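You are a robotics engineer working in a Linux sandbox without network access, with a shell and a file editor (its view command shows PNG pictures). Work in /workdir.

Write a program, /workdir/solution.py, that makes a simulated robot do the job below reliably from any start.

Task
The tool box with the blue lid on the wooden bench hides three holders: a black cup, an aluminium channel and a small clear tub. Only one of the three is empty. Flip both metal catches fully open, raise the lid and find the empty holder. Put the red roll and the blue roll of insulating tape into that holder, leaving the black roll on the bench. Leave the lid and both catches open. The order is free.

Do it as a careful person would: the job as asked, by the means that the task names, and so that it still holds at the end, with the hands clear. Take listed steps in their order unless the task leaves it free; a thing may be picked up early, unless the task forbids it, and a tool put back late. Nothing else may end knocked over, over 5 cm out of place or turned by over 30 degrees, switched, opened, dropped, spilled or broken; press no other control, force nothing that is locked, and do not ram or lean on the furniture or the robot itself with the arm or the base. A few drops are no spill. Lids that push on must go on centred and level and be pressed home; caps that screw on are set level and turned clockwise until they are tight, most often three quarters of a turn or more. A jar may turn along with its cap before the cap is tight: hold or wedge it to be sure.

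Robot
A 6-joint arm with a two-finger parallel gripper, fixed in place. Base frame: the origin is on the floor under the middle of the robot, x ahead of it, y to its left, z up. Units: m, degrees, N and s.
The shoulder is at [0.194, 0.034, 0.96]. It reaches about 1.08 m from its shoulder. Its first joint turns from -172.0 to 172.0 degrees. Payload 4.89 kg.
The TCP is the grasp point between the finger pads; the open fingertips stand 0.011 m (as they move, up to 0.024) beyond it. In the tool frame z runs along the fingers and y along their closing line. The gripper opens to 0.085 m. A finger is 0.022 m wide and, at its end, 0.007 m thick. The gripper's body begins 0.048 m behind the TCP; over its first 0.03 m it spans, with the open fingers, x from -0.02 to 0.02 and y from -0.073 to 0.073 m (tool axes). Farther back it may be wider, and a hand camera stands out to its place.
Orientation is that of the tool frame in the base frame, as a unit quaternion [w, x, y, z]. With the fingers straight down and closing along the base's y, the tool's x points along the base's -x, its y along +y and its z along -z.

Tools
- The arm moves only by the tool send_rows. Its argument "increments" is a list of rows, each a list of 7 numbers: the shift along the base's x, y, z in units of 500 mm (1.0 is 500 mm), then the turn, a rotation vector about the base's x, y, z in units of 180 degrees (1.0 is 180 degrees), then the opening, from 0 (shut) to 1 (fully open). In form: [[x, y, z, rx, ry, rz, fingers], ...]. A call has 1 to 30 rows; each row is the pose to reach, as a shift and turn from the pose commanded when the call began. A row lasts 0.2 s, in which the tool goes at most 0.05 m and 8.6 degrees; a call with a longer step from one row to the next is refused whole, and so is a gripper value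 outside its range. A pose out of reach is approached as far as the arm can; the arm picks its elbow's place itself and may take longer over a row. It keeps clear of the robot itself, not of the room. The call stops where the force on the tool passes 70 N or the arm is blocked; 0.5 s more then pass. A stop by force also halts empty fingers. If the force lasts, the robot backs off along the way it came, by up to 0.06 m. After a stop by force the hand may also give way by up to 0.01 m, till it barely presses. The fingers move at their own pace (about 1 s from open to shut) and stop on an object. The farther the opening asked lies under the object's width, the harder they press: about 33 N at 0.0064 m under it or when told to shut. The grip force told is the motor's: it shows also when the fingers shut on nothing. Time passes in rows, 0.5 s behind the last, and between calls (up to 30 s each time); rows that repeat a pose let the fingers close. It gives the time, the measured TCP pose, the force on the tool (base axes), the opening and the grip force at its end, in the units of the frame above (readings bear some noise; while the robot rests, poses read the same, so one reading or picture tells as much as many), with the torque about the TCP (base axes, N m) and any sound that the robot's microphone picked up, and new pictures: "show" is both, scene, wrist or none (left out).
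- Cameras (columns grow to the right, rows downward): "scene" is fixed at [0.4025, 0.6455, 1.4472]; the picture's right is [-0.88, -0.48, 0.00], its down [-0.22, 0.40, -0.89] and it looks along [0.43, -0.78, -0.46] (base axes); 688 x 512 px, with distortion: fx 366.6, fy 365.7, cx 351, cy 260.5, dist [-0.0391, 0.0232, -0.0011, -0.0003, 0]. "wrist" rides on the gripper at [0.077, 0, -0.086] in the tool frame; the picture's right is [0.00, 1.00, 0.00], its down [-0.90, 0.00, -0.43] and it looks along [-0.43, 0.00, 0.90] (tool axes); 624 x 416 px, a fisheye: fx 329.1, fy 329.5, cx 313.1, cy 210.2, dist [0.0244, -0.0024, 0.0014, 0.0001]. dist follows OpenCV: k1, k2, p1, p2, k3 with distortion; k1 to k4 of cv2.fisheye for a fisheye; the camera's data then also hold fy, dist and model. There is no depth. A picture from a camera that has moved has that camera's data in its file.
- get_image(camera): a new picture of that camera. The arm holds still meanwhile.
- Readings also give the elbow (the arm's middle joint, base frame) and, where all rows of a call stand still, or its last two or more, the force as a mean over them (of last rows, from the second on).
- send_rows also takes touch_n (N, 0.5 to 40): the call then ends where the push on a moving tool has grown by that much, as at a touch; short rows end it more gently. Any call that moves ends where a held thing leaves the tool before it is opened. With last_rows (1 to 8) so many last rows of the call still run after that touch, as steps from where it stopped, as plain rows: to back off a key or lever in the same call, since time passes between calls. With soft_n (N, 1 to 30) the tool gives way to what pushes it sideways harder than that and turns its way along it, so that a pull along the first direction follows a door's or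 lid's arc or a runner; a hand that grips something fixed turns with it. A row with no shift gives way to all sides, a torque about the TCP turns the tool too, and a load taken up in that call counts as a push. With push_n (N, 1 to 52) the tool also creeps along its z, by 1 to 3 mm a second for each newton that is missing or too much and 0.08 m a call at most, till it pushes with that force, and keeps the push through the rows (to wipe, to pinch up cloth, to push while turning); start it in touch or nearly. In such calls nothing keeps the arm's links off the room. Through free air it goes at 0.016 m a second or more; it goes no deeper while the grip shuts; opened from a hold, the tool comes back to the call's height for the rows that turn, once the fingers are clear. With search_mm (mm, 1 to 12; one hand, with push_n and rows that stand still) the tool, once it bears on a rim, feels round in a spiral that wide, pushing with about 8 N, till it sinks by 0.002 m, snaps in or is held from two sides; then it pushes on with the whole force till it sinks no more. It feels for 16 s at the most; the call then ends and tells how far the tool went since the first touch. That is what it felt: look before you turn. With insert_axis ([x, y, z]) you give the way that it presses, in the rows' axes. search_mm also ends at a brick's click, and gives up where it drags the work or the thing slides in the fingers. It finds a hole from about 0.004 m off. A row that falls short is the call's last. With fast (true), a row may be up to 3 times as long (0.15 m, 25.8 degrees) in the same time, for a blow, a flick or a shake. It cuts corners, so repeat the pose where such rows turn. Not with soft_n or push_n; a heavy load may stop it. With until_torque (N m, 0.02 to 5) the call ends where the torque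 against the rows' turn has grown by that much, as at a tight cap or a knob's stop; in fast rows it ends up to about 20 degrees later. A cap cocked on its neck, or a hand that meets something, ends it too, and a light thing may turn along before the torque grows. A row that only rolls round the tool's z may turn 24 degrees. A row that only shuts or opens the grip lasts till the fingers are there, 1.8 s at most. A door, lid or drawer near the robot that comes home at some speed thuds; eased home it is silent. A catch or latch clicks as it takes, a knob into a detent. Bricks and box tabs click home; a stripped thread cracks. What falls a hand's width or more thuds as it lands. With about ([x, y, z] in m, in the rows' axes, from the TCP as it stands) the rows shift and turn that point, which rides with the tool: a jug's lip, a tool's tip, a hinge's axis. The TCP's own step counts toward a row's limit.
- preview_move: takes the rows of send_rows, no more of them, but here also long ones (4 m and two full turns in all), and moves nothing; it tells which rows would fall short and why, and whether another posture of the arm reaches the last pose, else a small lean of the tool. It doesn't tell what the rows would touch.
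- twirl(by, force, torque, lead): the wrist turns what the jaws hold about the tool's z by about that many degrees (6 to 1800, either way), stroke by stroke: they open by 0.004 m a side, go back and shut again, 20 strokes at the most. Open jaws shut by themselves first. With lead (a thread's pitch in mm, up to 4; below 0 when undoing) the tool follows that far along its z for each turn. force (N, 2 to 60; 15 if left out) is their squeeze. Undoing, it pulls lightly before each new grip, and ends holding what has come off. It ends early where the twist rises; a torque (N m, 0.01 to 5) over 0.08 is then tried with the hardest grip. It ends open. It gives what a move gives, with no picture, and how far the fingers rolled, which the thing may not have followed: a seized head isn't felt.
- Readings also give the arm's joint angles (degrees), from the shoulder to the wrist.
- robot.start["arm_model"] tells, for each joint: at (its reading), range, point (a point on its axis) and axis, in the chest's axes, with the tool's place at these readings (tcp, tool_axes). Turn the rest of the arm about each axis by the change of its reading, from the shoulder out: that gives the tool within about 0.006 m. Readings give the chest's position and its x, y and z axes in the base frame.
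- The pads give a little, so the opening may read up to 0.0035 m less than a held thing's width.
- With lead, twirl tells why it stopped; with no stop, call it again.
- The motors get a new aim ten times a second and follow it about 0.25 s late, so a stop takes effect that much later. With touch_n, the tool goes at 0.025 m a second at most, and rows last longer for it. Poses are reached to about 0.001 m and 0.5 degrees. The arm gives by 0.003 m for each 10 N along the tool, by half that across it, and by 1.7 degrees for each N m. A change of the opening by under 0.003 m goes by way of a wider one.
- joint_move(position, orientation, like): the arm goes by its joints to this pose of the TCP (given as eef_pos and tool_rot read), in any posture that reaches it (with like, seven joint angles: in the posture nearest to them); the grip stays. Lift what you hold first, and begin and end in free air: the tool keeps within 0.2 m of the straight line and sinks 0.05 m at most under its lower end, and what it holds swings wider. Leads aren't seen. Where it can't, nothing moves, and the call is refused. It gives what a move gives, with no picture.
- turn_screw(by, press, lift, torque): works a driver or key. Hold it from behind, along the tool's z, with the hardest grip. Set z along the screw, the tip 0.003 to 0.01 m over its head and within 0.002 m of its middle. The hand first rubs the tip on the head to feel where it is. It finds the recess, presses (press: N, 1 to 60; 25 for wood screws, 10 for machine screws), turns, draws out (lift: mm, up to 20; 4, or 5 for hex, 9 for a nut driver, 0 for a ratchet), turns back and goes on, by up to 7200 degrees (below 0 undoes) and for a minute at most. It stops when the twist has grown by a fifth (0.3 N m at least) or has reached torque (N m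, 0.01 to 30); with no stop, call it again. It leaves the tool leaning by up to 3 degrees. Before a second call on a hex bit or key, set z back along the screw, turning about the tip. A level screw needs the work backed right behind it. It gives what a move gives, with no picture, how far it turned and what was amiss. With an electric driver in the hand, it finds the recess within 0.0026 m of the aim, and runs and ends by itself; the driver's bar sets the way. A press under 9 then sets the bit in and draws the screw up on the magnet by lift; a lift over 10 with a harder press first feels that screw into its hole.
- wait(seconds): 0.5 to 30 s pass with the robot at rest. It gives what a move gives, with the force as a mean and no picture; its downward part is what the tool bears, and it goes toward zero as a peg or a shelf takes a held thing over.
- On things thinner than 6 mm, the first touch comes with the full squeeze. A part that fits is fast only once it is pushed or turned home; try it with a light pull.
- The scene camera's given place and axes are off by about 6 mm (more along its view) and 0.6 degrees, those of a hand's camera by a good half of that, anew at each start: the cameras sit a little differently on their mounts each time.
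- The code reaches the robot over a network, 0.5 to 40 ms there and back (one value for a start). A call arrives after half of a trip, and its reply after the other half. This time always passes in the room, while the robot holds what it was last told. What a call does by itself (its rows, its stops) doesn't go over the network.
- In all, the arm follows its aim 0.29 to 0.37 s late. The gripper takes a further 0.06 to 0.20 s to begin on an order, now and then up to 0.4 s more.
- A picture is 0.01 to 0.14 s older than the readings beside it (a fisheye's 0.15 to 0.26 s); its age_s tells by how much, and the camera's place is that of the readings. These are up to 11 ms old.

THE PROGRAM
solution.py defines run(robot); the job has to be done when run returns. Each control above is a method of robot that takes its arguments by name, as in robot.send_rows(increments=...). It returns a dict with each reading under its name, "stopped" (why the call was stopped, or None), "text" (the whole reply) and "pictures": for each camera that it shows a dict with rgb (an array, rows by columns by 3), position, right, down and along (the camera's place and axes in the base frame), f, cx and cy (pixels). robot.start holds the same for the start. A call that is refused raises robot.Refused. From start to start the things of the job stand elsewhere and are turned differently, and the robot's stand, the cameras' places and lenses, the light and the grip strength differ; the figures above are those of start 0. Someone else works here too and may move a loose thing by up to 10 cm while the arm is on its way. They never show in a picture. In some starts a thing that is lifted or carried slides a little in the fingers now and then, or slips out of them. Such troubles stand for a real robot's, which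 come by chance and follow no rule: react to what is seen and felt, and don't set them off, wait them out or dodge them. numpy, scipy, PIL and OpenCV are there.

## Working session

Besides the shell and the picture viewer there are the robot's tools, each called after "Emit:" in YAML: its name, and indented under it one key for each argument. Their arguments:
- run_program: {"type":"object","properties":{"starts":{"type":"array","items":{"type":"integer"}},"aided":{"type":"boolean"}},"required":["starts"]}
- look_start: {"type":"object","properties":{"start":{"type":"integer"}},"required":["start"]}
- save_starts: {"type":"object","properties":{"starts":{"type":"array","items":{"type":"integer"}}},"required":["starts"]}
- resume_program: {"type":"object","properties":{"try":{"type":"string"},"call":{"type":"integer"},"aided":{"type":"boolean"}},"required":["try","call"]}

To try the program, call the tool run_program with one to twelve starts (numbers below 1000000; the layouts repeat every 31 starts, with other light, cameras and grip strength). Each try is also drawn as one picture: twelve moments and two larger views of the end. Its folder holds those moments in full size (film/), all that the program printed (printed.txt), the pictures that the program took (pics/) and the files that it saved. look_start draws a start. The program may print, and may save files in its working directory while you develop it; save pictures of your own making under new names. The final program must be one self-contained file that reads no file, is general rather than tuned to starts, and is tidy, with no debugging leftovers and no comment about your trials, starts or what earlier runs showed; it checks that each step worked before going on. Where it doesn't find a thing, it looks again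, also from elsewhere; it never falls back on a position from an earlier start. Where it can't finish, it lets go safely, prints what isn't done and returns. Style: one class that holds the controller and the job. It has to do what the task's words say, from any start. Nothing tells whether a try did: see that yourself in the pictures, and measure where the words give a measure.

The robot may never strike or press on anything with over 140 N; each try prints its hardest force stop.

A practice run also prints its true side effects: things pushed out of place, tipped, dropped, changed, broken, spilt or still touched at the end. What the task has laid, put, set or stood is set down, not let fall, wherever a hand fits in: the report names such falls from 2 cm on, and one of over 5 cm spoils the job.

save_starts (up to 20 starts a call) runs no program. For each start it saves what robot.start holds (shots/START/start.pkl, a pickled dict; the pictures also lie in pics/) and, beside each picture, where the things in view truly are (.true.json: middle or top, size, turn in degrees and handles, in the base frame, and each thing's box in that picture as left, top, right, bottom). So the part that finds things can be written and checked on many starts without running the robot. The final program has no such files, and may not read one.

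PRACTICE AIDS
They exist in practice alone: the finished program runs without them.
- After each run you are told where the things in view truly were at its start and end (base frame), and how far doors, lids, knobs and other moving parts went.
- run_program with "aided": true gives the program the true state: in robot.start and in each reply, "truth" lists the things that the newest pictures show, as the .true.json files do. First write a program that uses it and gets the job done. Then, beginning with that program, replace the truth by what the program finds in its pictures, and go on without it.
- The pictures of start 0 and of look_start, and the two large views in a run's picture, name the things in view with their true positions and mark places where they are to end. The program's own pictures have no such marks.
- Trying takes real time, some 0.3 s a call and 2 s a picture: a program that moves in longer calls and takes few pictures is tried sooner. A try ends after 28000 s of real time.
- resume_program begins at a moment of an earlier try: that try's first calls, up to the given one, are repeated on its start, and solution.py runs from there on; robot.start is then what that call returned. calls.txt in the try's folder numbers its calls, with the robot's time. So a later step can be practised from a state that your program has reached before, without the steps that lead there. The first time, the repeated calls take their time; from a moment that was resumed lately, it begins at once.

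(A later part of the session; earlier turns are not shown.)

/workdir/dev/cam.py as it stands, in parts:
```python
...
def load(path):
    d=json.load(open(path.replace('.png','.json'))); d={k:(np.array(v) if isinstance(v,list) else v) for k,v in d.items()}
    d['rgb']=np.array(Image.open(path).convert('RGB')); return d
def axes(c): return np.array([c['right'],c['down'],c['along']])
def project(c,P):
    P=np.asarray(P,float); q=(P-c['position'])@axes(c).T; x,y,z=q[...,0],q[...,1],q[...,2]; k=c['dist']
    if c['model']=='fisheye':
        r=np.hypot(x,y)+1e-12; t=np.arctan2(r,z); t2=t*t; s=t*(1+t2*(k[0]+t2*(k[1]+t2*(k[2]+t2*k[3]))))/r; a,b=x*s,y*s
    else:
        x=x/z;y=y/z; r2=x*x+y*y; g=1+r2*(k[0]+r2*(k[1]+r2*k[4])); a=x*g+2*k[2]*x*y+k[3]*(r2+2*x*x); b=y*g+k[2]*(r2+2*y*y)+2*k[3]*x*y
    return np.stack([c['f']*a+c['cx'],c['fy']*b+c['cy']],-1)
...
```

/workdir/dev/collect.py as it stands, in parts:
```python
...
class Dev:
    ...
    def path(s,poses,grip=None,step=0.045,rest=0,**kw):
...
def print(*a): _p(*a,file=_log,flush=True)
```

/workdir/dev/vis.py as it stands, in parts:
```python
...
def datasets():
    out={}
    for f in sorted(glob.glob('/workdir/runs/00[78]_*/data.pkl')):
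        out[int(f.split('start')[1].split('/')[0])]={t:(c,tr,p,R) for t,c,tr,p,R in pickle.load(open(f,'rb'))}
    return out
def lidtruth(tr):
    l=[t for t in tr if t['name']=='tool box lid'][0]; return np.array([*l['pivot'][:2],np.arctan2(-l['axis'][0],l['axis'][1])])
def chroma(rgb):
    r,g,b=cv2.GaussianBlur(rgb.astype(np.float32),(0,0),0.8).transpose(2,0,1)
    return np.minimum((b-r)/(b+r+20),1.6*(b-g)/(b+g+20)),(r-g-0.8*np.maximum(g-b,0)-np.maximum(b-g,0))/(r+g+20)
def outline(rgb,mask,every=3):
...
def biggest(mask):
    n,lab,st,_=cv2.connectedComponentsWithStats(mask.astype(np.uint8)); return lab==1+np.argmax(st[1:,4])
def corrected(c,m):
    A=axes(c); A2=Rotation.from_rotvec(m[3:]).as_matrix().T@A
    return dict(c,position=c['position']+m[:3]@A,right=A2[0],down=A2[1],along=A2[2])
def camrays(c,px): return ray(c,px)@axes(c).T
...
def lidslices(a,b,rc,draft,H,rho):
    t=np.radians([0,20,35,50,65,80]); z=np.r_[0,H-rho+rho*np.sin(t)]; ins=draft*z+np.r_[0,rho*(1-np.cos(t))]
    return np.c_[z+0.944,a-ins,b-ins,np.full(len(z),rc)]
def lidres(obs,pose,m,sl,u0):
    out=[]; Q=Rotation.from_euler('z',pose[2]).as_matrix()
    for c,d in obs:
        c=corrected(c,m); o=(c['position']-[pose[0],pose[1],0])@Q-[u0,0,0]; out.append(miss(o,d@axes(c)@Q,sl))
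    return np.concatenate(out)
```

```bash
cd /workdir; cat > /tmp/c.py <<'E'
import sys,time,itertools; sys.path.insert(0,'dev')
from vis import *
D=datasets(); sift=cv2.SIFT_create(1500,contrastThreshold=0.015); bf=cv2.BFMatcher()
def feats(c):
    g=cv2.cvtColor(c['rgb'],cv2.COLOR_RGB2GRAY); k,d=sift.detectAndCompute(g,None); return camrays(c,np.array([p.pt for p in k])-0.25),d
def epi(pairs,m):
    out=[]
    for c1,d1,c2,d2 in pairs:
        c1=corrected(c1,m);c2=corrected(c2,m); a=d1@axes(c1); b=d2@axes(c2); t=c2['position']-c1['position']
        n1=np.cross(t,a); n2=np.cross(t,b); out.append(329*(n1*b).sum(1)/np.sqrt((n1*n1).sum(1)+(n2*n2).sum(1)))
    return np.concatenate(out)
def calib(s,tags):
    F=[(D[s][t][0],*feats(D[s][t][0])) for t in tags]; pairs=[]
    for (c1,r1,d1),(c2,r2,d2) in itertools.combinations(F,2):
        ms=[(a.queryIdx,a.trainIdx) for a,b in bf.knnMatch(d1,d2,k=2) if a.distance<0.7*b.distance]
        if not ms: continue
        i,j=np.array(ms).T; ok=(np.abs(epi([(c1,r1[i],c2,r2[j])],np.zeros(6)))<10)&(np.linalg.norm(r1[i]-r2[j],axis=1)>0.02)
        pairs.append((c1,r1[i[ok]],c2,r2[j[ok]]))
    m=np.zeros(6)
    for sc in (3,0.5):
        r=least_squares(lambda m:np.r_[epi(pairs,m),m*100],m,loss='cauchy',f_scale=sc,x_scale=0.01); m=r.x
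    return m,len(r.fun),np.median(np.abs(r.fun))
out={}
for s in D:
    m,n,e=calib(s,['boxA','boxB','boxC','areaA','areaB','areaC','areaD','areaE','boxD']); out[s]=m
    m2,n2,e2=calib(s,['boxA','boxB','boxC'])
    print(s,(m*[1e3,1e3,1e3,57.3,57.3,57.3]).round(2),n,round(e,2),((m2-m)*[1e3,1e3,1e3,57.3,57.3,57.3]).round(2),n2)
pickle.dump(out,open('dev/mount.pkl','wb'))
E
time python3 /tmp/c.py
```

```text
10 [ 3.18  1.38 -7.83 -0.24  0.14  0.02] 1006 0.2 [ 1.18 -2.29  0.6   0.09 -0.14  0.6 ] 135
9 [ 0.63 -1.37 -0.14 -0.31  0.01 -0.02] 909 0.2 [ 0.88 -0.26  1.45  0.09 -0.06  0.25] 178
11 [ 1.78 -2.32  5.49  0.08  0.06  0.28] 1230 0.25 [ 0.64 -1.11 -1.94 -0.01 -0.04  0.07] 240
13 [ 1.53  2.96 -1.64  0.07 -0.26 -0.38] 943 0.23 [-0.33 -0.99  1.33  0.03 -0.04  0.47] 156
2 [-2.31  2.23  6.5  -0.14 -0.31  0.  ] 1003 0.21 [ 0.55 -0.75  3.2   0.09 -0.01  0.1 ] 266
20 [-2.54 -2.37  6.92 -0.38 -0.04  0.56] 817 0.27 [-0.72  2.18 -3.22  0.    0.06 -0.12] 168
22 [-1.78  3.56  6.76  0.01  0.42  0.06] 671 0.33 [ 1.36 -1.82  0.42  0.   -0.02  0.11] 174
24 [ 0.5   2.82  4.63 -0.37 -0.27  0.12] 1061 0.18 [ 0.06  0.15 -0.45  0.04 -0.02  0.12] 211
26 [ 0.86  1.65 -2.66 -0.06  0.03  0.  ] 753 0.24 [ 1.28 -2.    3.36  0.02 -0.04  0.14] 168
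29 [ 1.62 -0.76  7.85 -0.28 -0.12  0.01] 740 0.25 [ 0.06 -0.32 -1.24  0.12 -0.05  0.41] 149
3 [ 1.6   0.21  8.33  0.26  0.03 -0.09] 1078 0.23 [ 0.05  0.51 -2.15 -0.07 -0.01  0.  ] 226
31 [-0.84 -2.3  -0.44  0.24 -0.11  0.53] 1073 0.19 [-0.05 -1.65 -0.09  0.   -0.05  0.33] 170
real	0m41.154s
user	1m3.000s
sys	0m1.496s
```

```bash
cd /workdir; cat > /tmp/b.py <<'E'
import sys,time; sys.path.insert(0,'dev')
from vis import *
D=datasets(); O={}; M=pickle.load(open('dev/mount.pkl','rb'))
tags=('boxA','boxB','boxC','boxD','areaA')
for s in D:
    O[s]=[]
    for t in tags:
        c=D[s][t][0]; px,out=outline(c['rgb'],biggest(chroma(c['rgb'])[0]>0.14),5); O[s].append((c,camrays(c,px)))
S=list(D); T={s:lidtruth(D[s]['start'][1]) for s in S}
def f(x):
    sl=lidslices(*x[:6]); return np.concatenate([lidres(O[s],T[s],M[s],sl,x[6]) for s in S])
x=np.r_[0.086,0.172,0.014,0.03,0.056,0.012,-0.09]
for sc in (0.002,0.0007):
    r=least_squares(f,x,loss='cauchy',f_scale=sc,x_scale=0.01,max_nfev=25); x=r.x
print(x,np.median(np.abs(r.fun)))
ims=[]
for s in (10,2):
  for c,d in O[s][:4]:
    e=lidres([(c,d)],T[s],M[s],lidslices(*x[:6]),x[6]); im=c['rgb'].copy(); px=project(c,c['position']+d@axes(c))
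    for p,v in list(zip(px,e))[::5]: cv2.putText(im,'%d'%round(v*1000),tuple(p.astype(int)+[-4,4]),0,0.33,(255,0,0) if abs(v)>.001 else (0,255,0))
    ims.append(im)
Image.fromarray(np.vstack([np.hstack(ims[:3]),np.hstack([ims[3],ims[4],ims[6]])])).save('v/m.png')
E
time python3 /tmp/b.py
```

```text
[ 0.0793  0.1711  0.0151 -0.3316  0.0619  0.0415 -0.091 ] 0.0019249278619061644
real	0m8.088s
user	0m10.872s
sys	0m0.477s
```

View /workdir/v/m.png

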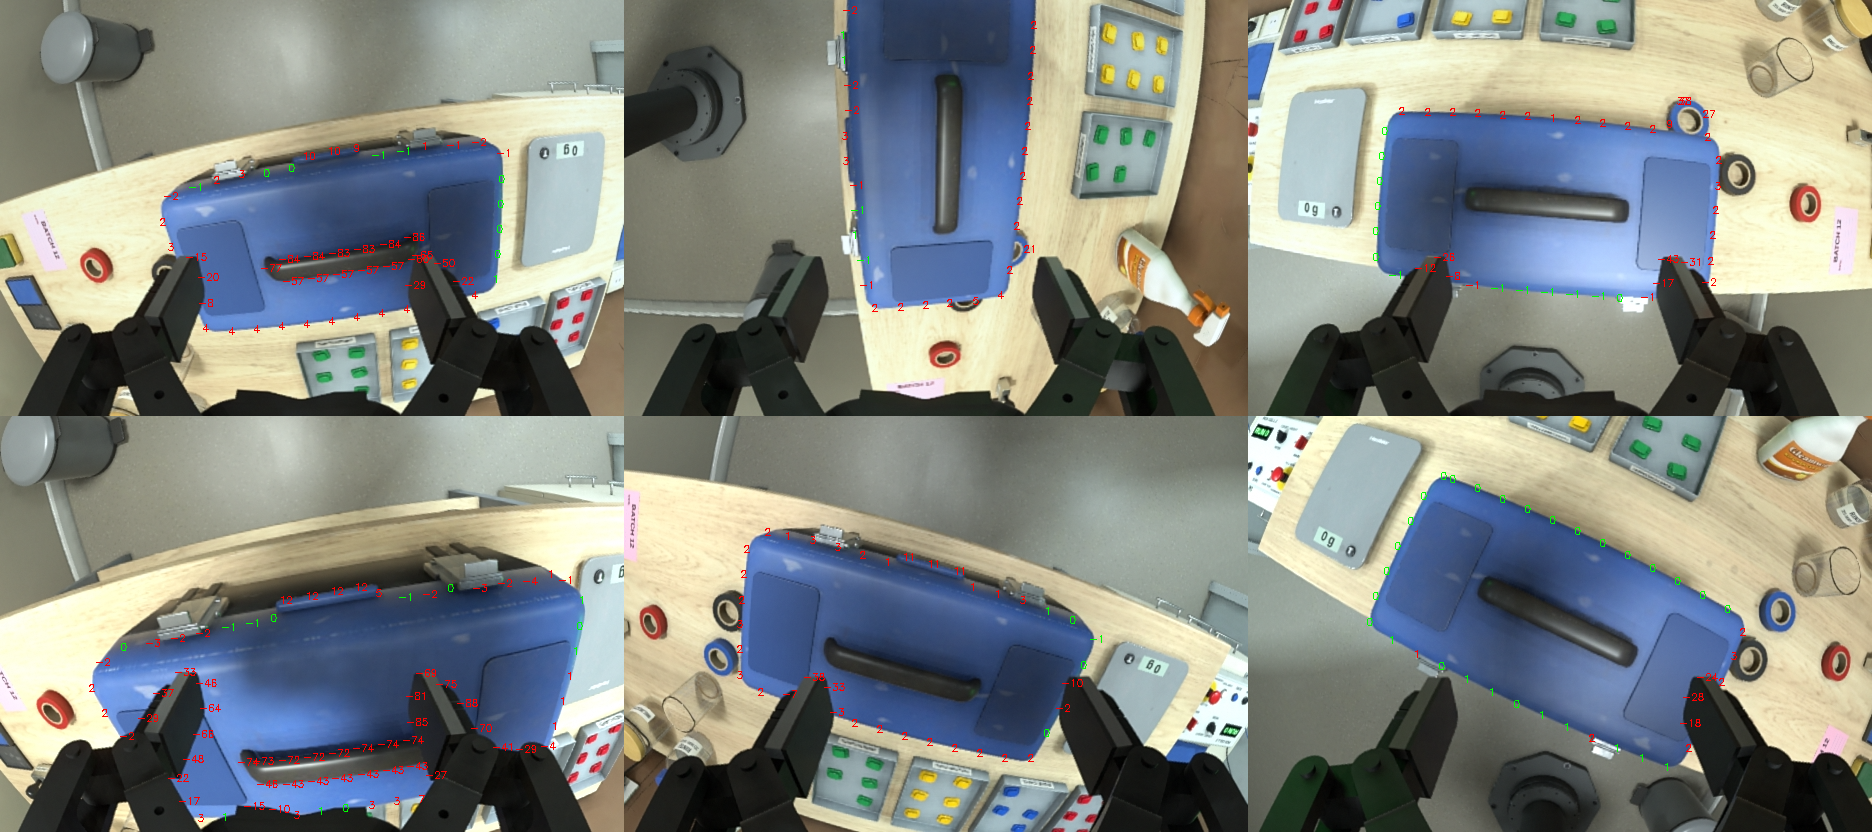

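```bash
cd /workdir; ls; cat dev/collect.py
```

```text
dev
last.sh
mont.py
pics
runs
shots
solution.py
start0
tab.py
v
import numpy as np, cv2, pickle
from scipy.spatial.transform import Rotation
np.set_printoptions(suppress=True,precision=4)
UP=np.array([0,0,1.]); TOOL,WRIST,SIDE=0.2421,0.1,0.1338; EYE=np.array([0.077,0,-0.086])
def unit(v):
    v=np.asarray(v,float); return v/np.linalg.norm(v)
def heading(yaw): return np.array([np.cos(yaw),np.sin(yaw),0])
def hand(yaw,lean,flip=False):
    t=np.radians(lean); z=heading(yaw)*np.sin(t)-UP*np.cos(t); y=heading(yaw+np.pi/2)*(-1 if flip else 1)
    return np.column_stack([np.cross(y,z),y,z])
class Dev:
    def __init__(s,robot):
        s.r=robot; s.take(robot.start); s.grip=1; s.sh=np.array([0.06,0,0.96]); s.data=[]
    def take(s,rep):
        s.rep=rep; s.p=np.array(rep['eef_pos']); q=rep['tool_rot']
        s.R=Rotation.from_quat(q,scalar_first=True).as_matrix(); s.gap=rep['finger_gap']; s.F=np.array(rep['contact_force'])
        return rep
    def arm(s,p,z):
        w=p-TOOL*z-s.sh; q1=np.arctan2(w[1],w[0])-np.arcsin(min(1,SIDE/np.hypot(w[0],w[1])))
        n=heading(q1+np.pi/2); a=unit(np.cross(z,n)); return np.linalg.norm(w-WRIST*a-SIDE*n),-a
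    def spin(s,p,R):
        x0=s.arm(p,R[:,2])[1]; return np.arctan2(R[:,0]@np.cross(R[:,2],x0),R[:,0]@x0)
    def spun(s,p,z,q):
        x0=s.arm(p,z)[1]; x=x0*np.cos(q)+np.cross(z,x0)*np.sin(q); return np.column_stack([x,np.cross(z,x),z])
    def path(s,poses,grip=None,step=0.045,rest=0,**kw):
        if grip is not None: s.grip=grip
        pts=[]; p,R=s.p,s.R
        for P,Q in poses:
            Q=R if Q is None else Q; a,b=s.spin(p,R),s.spin(P,Q)
            turn=np.arccos(np.clip(R[:,2]@Q[:,2],-1,1))+abs(b-a)+2*np.linalg.norm(P-p)
            n=max(1,int(np.ceil(max(np.linalg.norm(P-p)/step,np.degrees(turn)/7.5))))
            for t in np.arange(1,n+1)/n:
                x=p+(P-p)*t; pts.append((x,s.spun(x,unit(R[:,2]*(1-t)+Q[:,2]*t),a+(b-a)*t)))
            p,R=P,Q
        pts+=[pts[-1]]*rest
        for ch in np.array_split(np.arange(len(pts)),-(-len(pts)//22)):
            rows=[[*((pts[i][0]-s.p)/0.5),*(Rotation.from_matrix(pts[i][1]@s.R.T).as_rotvec()/np.pi),s.grip] for i in ch]
            rep=s.take(s.r.send_rows(increments=np.array(rows).tolist(),**kw))
            if rep['stopped']:
                if 'touch_n' not in kw: s.log('STOP')
                break
        return rep
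    def go(s,P,Q=None,**kw): return s.path([(np.asarray(P),Q)],**kw)
    def rel(s,pts,**kw):
        return s.take(s.r.send_rows(increments=[[*((du*s.u+dz*UP)/0.5).tolist(),0,0,0,s.grip] for du,dz in pts],**kw))
    def snap(s,tag,cam='wrist'):
        rep=s.r.get_image(camera=cam); s.data.append((tag,rep['pictures'][cam],rep.get('truth'),s.p,s.R)); return rep
    def truth_box(s,truth):
        l={t['name']:t for t in truth}['tool box lid']; s.v=unit(l['axis']); s.u=np.cross(s.v,UP); s.o=np.array([*l['pivot'][:2],0]); s.yaw=np.arctan2(s.u[1],s.u[0])
    def B(s,u,v,z): return s.o+u*s.u+v*s.v+z*UP
    def loc(s,p=None):
        d=(s.p if p is None else np.asarray(p))-s.o; return np.round([d@s.u,d@s.v,d[2]],4)
    def log(s,tag=''):
        extra=[l[:70] for l in s.rep['text'].split('\n') if not l.startswith(('clock','eef','tool_rot','contact','torque','finger','joint','elbow','chest'))]
        print(tag,s.loc(),'F',np.round([s.F@s.u,s.F@s.v,s.F[2]],1),'gap',s.gap,s.rep['joint angles'][3:],extra or '')
    def view(s,tag,C,lean,spin,yaw_off=0):
        yaw=np.arctan2(*(C-s.sh)[1::-1])+np.radians(yaw_off)
        while True:
            z=hand(yaw,lean)[:,2]; R=s.spun(C,z,np.radians(spin)); p=C-R@EYE; R=s.spun(p,z,np.radians(spin))
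            if s.arm(p,z)[0]<0.80: break
            C=C-0.01*heading(yaw)
        s.go(p,R,rest=2); s.log(tag); return s.snap(tag)
    def catch(d,v,du=0):
        def tip(th,a=0.047,b=0.006):
            t=np.radians(th); return np.array([-0.182-a*np.sin(t)-b*np.cos(t),0.923+a*np.cos(t)-b*np.sin(t)])
        d.path([(d.B(-0.199+du,v,1.04),hand(d.yaw,0)),(d.B(-0.199+du,v,1.003),None)],grip=0,rest=1)
        d.go(d.B(-0.199+du,v,0.985),touch_n=3,step=0.002); d.log('touch')
        d.rel([tip(t)-tip(0)+[0,-0.002*(1-t/70)] for t in (0,4,8,12,16,20,25,30,35,40,45,50)]); d.log('50')
        q=d.loc()
        d.path([(d.B(q[0]-0.005,v,q[2]+0.006),None),(d.B(q[0]-0.005,v,0.995),None),(d.B(-0.220+du,v,0.995),None)],step=0.01)
        d.path([(d.B(tip(t,0.049,-0.004)[0]-0.002+du,v,tip(t,0.049,-0.004)[1]+0.024),None) for t in (50,60,70,80,90,100,112)],touch_n=5,step=0.004); d.log('end')
        d.go(d.B(-0.235,v,1.04))
    def lid(d,b=65):
        R=hand(d.yaw,b)
        def tcp(u,z): return d.B(u,0,z)-R@np.array([-0.011,0,0.024])
        d.path([(d.B(-0.24,0,1.02),R),(tcp(-0.20,0.937),R)],rest=1); d.log('front')
        d.go(tcp(-0.17,0.937),touch_n=2,step=0.002); d.log('wall')
        def lip(ph,r=(-0.180,0.001)):
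            t=np.radians(ph); return np.array([r[0]*np.cos(t)+r[1]*np.sin(t),0.944-r[0]*np.sin(t)+r[1]*np.cos(t)])
        d.rel([(-0.001,0)]+[lip(p)-lip(0)+(-0.001,0.008) for p in [0,1,2,4]+list(range(7,62,3))]); d.log('lifted')
        d.rel([lip(p)-lip(61) for p in range(62,86,1)]); d.log('over')
def run(robot):
    d=Dev(robot); d.truth_box(robot.start['truth']); d.data.append(('start',robot.start['pictures']['scene'],robot.start['truth'],d.p,d.R))
    d.view('boxA',d.B(-0.25,0,1.28),-5,0)
    d.view('boxB',d.B(-0.16,0.08,1.28),10,80)
    d.view('boxC',d.B(-0.09,0,1.30),25,165)
    d.view('areaA',d.B(-0.05,-0.36,1.28),25,165)
    d.view('areaB',d.B(0.08,-0.24,1.20),35,165)
    d.view('areaC',d.B(0.08,-0.47,1.18),35,165)
    d.view('areaD',d.B(-0.18,-0.47,1.22),35,165)
    d.view('areaE',d.B(-0.18,-0.22,1.22),15,70)
    d.view('boxD',d.B(-0.26,0,1.15),0,0)
    du=[-0.003,0,0.003][int(abs(d.p[0]*1e4))%3]; print('du',du)
    d.catch(-0.101,du); d.catch(0.101,du); d.view('catches',d.B(-0.26,0,1.2),0,0); d.lid()
    d.view('openA',d.B(-0.2,0,1.28),-5,0)
    d.view('openB',d.B(-0.09,0,1.27),25,165)
    d.view('openC',d.B(-0.07,0.075,1.17),15,165)
    d.view('openD',d.B(-0.06,-0.09,1.17),20,165)
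    pickle.dump(d.data,open('data.pkl','wb'))
_log=open('log.txt','w'); _p=print
def print(*a): _p(*a,file=_log,flush=True)
```

```bash
cd /workdir; cat dev/cam.py; cat dev/vis.py; cat /tmp/c.py; cat mont.py; cat last.sh; ls runs runs/* | head -60
```

```text
import numpy as np, cv2, json, pickle
from PIL import Image
def load(path):
    d=json.load(open(path.replace('.png','.json'))); d={k:(np.array(v) if isinstance(v,list) else v) for k,v in d.items()}
    d['rgb']=np.array(Image.open(path).convert('RGB')); return d
def axes(c): return np.array([c['right'],c['down'],c['along']])
def project(c,P):
    P=np.asarray(P,float); q=(P-c['position'])@axes(c).T; x,y,z=q[...,0],q[...,1],q[...,2]; k=c['dist']
    if c['model']=='fisheye':
        r=np.hypot(x,y)+1e-12; t=np.arctan2(r,z); t2=t*t; s=t*(1+t2*(k[0]+t2*(k[1]+t2*(k[2]+t2*k[3]))))/r; a,b=x*s,y*s
    else:
        x=x/z;y=y/z; r2=x*x+y*y; g=1+r2*(k[0]+r2*(k[1]+r2*k[4])); a=x*g+2*k[2]*x*y+k[3]*(r2+2*x*x); b=y*g+k[2]*(r2+2*y*y)+2*k[3]*x*y
    return np.stack([c['f']*a+c['cx'],c['fy']*b+c['cy']],-1)
def ray(c,px):
    px=np.asarray(px,float).reshape(-1,1,2); K=np.array([[c['f'],0,c['cx']],[0,c['fy'],c['cy']],[0,0,1]])
    n=(cv2.fisheye.undistortPoints(px,K,np.asarray(c['dist'],float)) if c['model']=='fisheye' else cv2.undistortPoints(px,K,np.asarray(c['dist'],float))).reshape(-1,2)
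    d=np.c_[n,np.ones(len(n))]@axes(c); return d/np.linalg.norm(d,axis=1,keepdims=True)
def tri(obs):
    A=np.zeros((3,3));b=np.zeros(3)
    for c,p in obs:
        d=ray(c,p)[0]; M=np.eye(3)-np.outer(d,d); A+=M; b+=M@c['position']
    X=np.linalg.solve(A,b); return X,[float(np.round(np.linalg.norm(project(c,X)-p),1)) for c,p in obs]
def onplane(c,px,z):
    d=ray(c,px); return c['position']+d*((z-c['position'][2])/d[:,2])[:,None]
def warp(c,o,e1,e2,r1,r2,res):
    a=np.arange(r1[0],r1[1],res); b=np.arange(r2[0],r2[1],res)
    P=np.asarray(o)+a[None,:,None]*np.asarray(e1)+b[:,None,None]*np.asarray(e2)
    m=project(c,P).astype(np.float32); return cv2.remap(c['rgb'],m[...,0],m[...,1],cv2.INTER_CUBIC)
import numpy as np, cv2, pickle, glob
from scipy.spatial.transform import Rotation
from scipy.optimize import least_squares
from scipy import ndimage
from PIL import Image
import sys; sys.path.insert(0,'/workdir/dev')
from cam import *
np.set_printoptions(suppress=True,precision=4,linewidth=200)
def datasets():
    out={}
    for f in sorted(glob.glob('/workdir/runs/00[78]_*/data.pkl')):
        out[int(f.split('start')[1].split('/')[0])]={t:(c,tr,p,R) for t,c,tr,p,R in pickle.load(open(f,'rb'))}
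    return out
def lidtruth(tr):
    l=[t for t in tr if t['name']=='tool box lid'][0]; return np.array([*l['pivot'][:2],np.arctan2(-l['axis'][0],l['axis'][1])])
def chroma(rgb):
    r,g,b=cv2.GaussianBlur(rgb.astype(np.float32),(0,0),0.8).transpose(2,0,1)
    return np.minimum((b-r)/(b+r+20),1.6*(b-g)/(b+g+20)),(r-g-0.8*np.maximum(g-b,0)-np.maximum(b-g,0))/(r+g+20)
def outline(rgb,mask,every=3):
    c=max(cv2.findContours(mask.astype(np.uint8),cv2.RETR_EXTERNAL,cv2.CHAIN_APPROX_NONE)[0],key=len)[:,0].astype(float)
    t=ndimage.gaussian_filter1d(c,3,axis=0,order=1,mode='wrap'); n=np.c_[-t[:,1],t[:,0]]; n/=np.linalg.norm(n,axis=1,keepdims=True)+1e-9
    c,n=c[::every],n[::every]
    h,w=mask.shape; ok=(c>5).all(1)&(c<[w-6,h-6]).all(1); c,n=c[ok],n[ok]
    s=np.arange(-3,3.1,.5); q=(c[:,None]+n[:,None]*(s[:,None]+.5)).astype(np.float32)
    prof=cv2.remap(rgb.astype(np.float32),q[...,0],q[...,1],cv2.INTER_LINEAR)
    d=prof[:,0]-prof[:,-1]; f=np.clip(np.einsum('nsk,nk->ns',prof-prof[:,-1:],d)/((d*d).sum(1)[:,None]+1),0,1)
    off=np.trapezoid(f,s)-2.5
    return c+n*off[:,None],prof[:,-1]
def biggest(mask):
    n,lab,st,_=cv2.connectedComponentsWithStats(mask.astype(np.uint8)); return lab==1+np.argmax(st[1:,4])
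def corrected(c,m):
    A=axes(c); A2=Rotation.from_rotvec(m[3:]).as_matrix().T@A
    return dict(c,position=c['position']+m[:3]@A,right=A2[0],down=A2[1],along=A2[2])
def camrays(c,px): return ray(c,px)@axes(c).T
def miss(o,d,slices):
    z,a,b,r=slices.T; t=(z-o[2])/d[:,2:3]
    x=np.abs(o[0]+t*d[:,:1])-a+r; y=np.abs(o[1]+t*d[:,1:2])-b+r
    return (np.hypot(np.maximum(x,0),np.maximum(y,0))+np.minimum(np.maximum(x,y),0)-r).min(1)
def lidslices(a,b,rc,draft,H,rho):
    t=np.radians([0,20,35,50,65,80]); z=np.r_[0,H-rho+rho*np.sin(t)]; ins=draft*z+np.r_[0,rho*(1-np.cos(t))]
    return np.c_[z+0.944,a-ins,b-ins,np.full(len(z),rc)]
def lidres(obs,pose,m,sl,u0):
    out=[]; Q=Rotation.from_euler('z',pose[2]).as_matrix()
    for c,d in obs:
        c=corrected(c,m); o=(c['position']-[pose[0],pose[1],0])@Q-[u0,0,0]; out.append(miss(o,d@axes(c)@Q,sl))
    return np.concatenate(out)
import sys,time,itertools; sys.path.insert(0,'dev')
from vis import *
D=datasets(); sift=cv2.SIFT_create(1500,contrastThreshold=0.015); bf=cv2.BFMatcher()
def feats(c):
    g=cv2.cvtColor(c['rgb'],cv2.COLOR_RGB2GRAY); k,d=sift.detectAndCompute(g,None); return camrays(c,np.array([p.pt for p in k])-0.25),d
def epi(pairs,m):
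    out=[]
    for c1,d1,c2,d2 in pairs:
        c1=corrected(c1,m);c2=corrected(c2,m); a=d1@axes(c1); b=d2@axes(c2); t=c2['position']-c1['position']
        n1=np.cross(t,a); n2=np.cross(t,b); out.append(329*(n1*b).sum(1)/np.sqrt((n1*n1).sum(1)+(n2*n2).sum(1)))
    return np.concatenate(out)
def calib(s,tags):
    F=[(D[s][t][0],*feats(D[s][t][0])) for t in tags]; pairs=[]
    for (c1,r1,d1),(c2,r2,d2) in itertools.combinations(F,2):
        ms=[(a.queryIdx,a.trainIdx) for a,b in bf.knnMatch(d1,d2,k=2) if a.distance<0.7*b.distance]
        if not ms: continue
        i,j=np.array(ms).T; ok=(np.abs(epi([(c1,r1[i],c2,r2[j])],np.zeros(6)))<10)&(np.linalg.norm(r1[i]-r2[j],axis=1)>0.02)
        pairs.append((c1,r1[i[ok]],c2,r2[j[ok]]))
    m=np.zeros(6)
    for sc in (3,0.5):
        r=least_squares(lambda m:np.r_[epi(pairs,m),m*100],m,loss='cauchy',f_scale=sc,x_scale=0.01); m=r.x
    return m,len(r.fun),np.median(np.abs(r.fun))
out={}
for s in D:
    m,n,e=calib(s,['boxA','boxB','boxC','areaA','areaB','areaC','areaD','areaE','boxD']); out[s]=m
    m2,n2,e2=calib(s,['boxA','boxB','boxC'])
    print(s,(m*[1e3,1e3,1e3,57.3,57.3,57.3]).round(2),n,round(e,2),((m2-m)*[1e3,1e3,1e3,57.3,57.3,57.3]).round(2),n2)
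pickle.dump(out,open('dev/mount.pkl','wb'))
import sys
from PIL import Image
out=sys.argv[1]; cols=int(sys.argv[2]); sc=float(sys.argv[3]); fs=sys.argv[4:]
ims=[Image.open(f).convert('RGB') for f in fs]
ims=[im.resize((int(im.width*sc),int(im.height*sc)),Image.LANCZOS) for im in ims]
w=max(i.width for i in ims); h=max(i.height for i in ims)
M=Image.new('RGB',(w*cols,h*((len(ims)+cols-1)//cols)))
for i,im in enumerate(ims): M.paste(im,((i%cols)*w,(i//cols)*h))
M.save(out)
#!/bin/bash
d=$(ls -d /workdir/runs/* | tail -${1:-1} | head -1); echo $d; cut -c1-${2:-220} $d/printed.txt
runs:
003_start0
004_start0
005_start0
006_start0
007_start10
007_start9
008_start11
008_start13
008_start2
008_start20
008_start22
008_start24
008_start26
008_start29
008_start3
008_start31

runs/003_start0:
a.pkl
b.pkl
c.pkl
calls.txt
d.pkl
e.pkl
f.pkl
film
film.png
g.pkl
h.pkl
i.pkl
j.pkl
pics
printed.txt
solution.py

runs/004_start0:
calls.txt
film
film.png
pics
printed.txt
solution.py

runs/005_start0:
calls.txt
film
film.png
pics
printed.txt
solution.py

runs/006_start0:
a.pkl
b.pkl
c.pkl
calls.txt
d.pkl
film
film.png
```

```bash
cd /workdir; cat > /tmp/a.py <<'E'
import sys; sys.path.insert(0,'dev')
from vis import *
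D=datasets()
s=10
tags=['start','boxA','boxB','boxC','areaA','areaB','areaC','areaD','areaE','boxD','catches','openA','openB','openC','openD']
ims=[cv2.resize(D[s][t][0]['rgb'],(520,347),interpolation=cv2.INTER_AREA) for t in tags]
Image.fromarray(np.vstack([np.hstack(ims[i:i+3]) for i in range(0,15,3)])).save('v/m.png')
for t in D[s]['start'][1]: print({k:v for k,v in t.items() if k not in('box',)})
E
python /tmp/a.py | cut -c1-330
```

```text
{'name': 'left tool box catch', 'centre': [0.454, 0.569, 0.951], 'handles': [[0.449, 0.564, 0.969]], 'moves': 'turns', 'axis': [0.71, -0.71, 0.0], 'pivot': [0.458, 0.572, 0.923], 'now': 0.0, 'shut_open': [0.0, 100.0]}
{'name': 'right tool box catch', 'centre': [0.597, 0.426, 0.951], 'handles': [[0.592, 0.421, 0.969]], 'moves': 'turns', 'axis': [0.71, -0.71, 0.0], 'pivot': [0.6, 0.43, 0.923], 'now': 0.0, 'shut_open': [0.0, 100.0]}
{'name': 'tool box lid', 'centre': [0.592, 0.564, 0.986], 'handles': [[0.529, 0.501, 0.95]], 'moves': 'turns', 'axis': [-0.71, 0.71, 0.0], 'pivot': [0.658, 0.63, 0.944], 'now': -0.0, 'shut_open': [0.0, 105.0]}
{'name': 'insulating tape', 'centre': [0.83, 0.528, 0.859], 'size': [0.062, 0.062, 0.019], 'yaw': -124.0, 'tilt': 0, 'foot_top_z': [0.85, 0.869]}
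{'name': 'insulating tape', 'centre': [0.926, 0.289, 0.859], 'size': [0.062, 0.062, 0.019], 'yaw': 116.0, 'tilt': 0, 'foot_top_z': [0.85, 0.869]}
```

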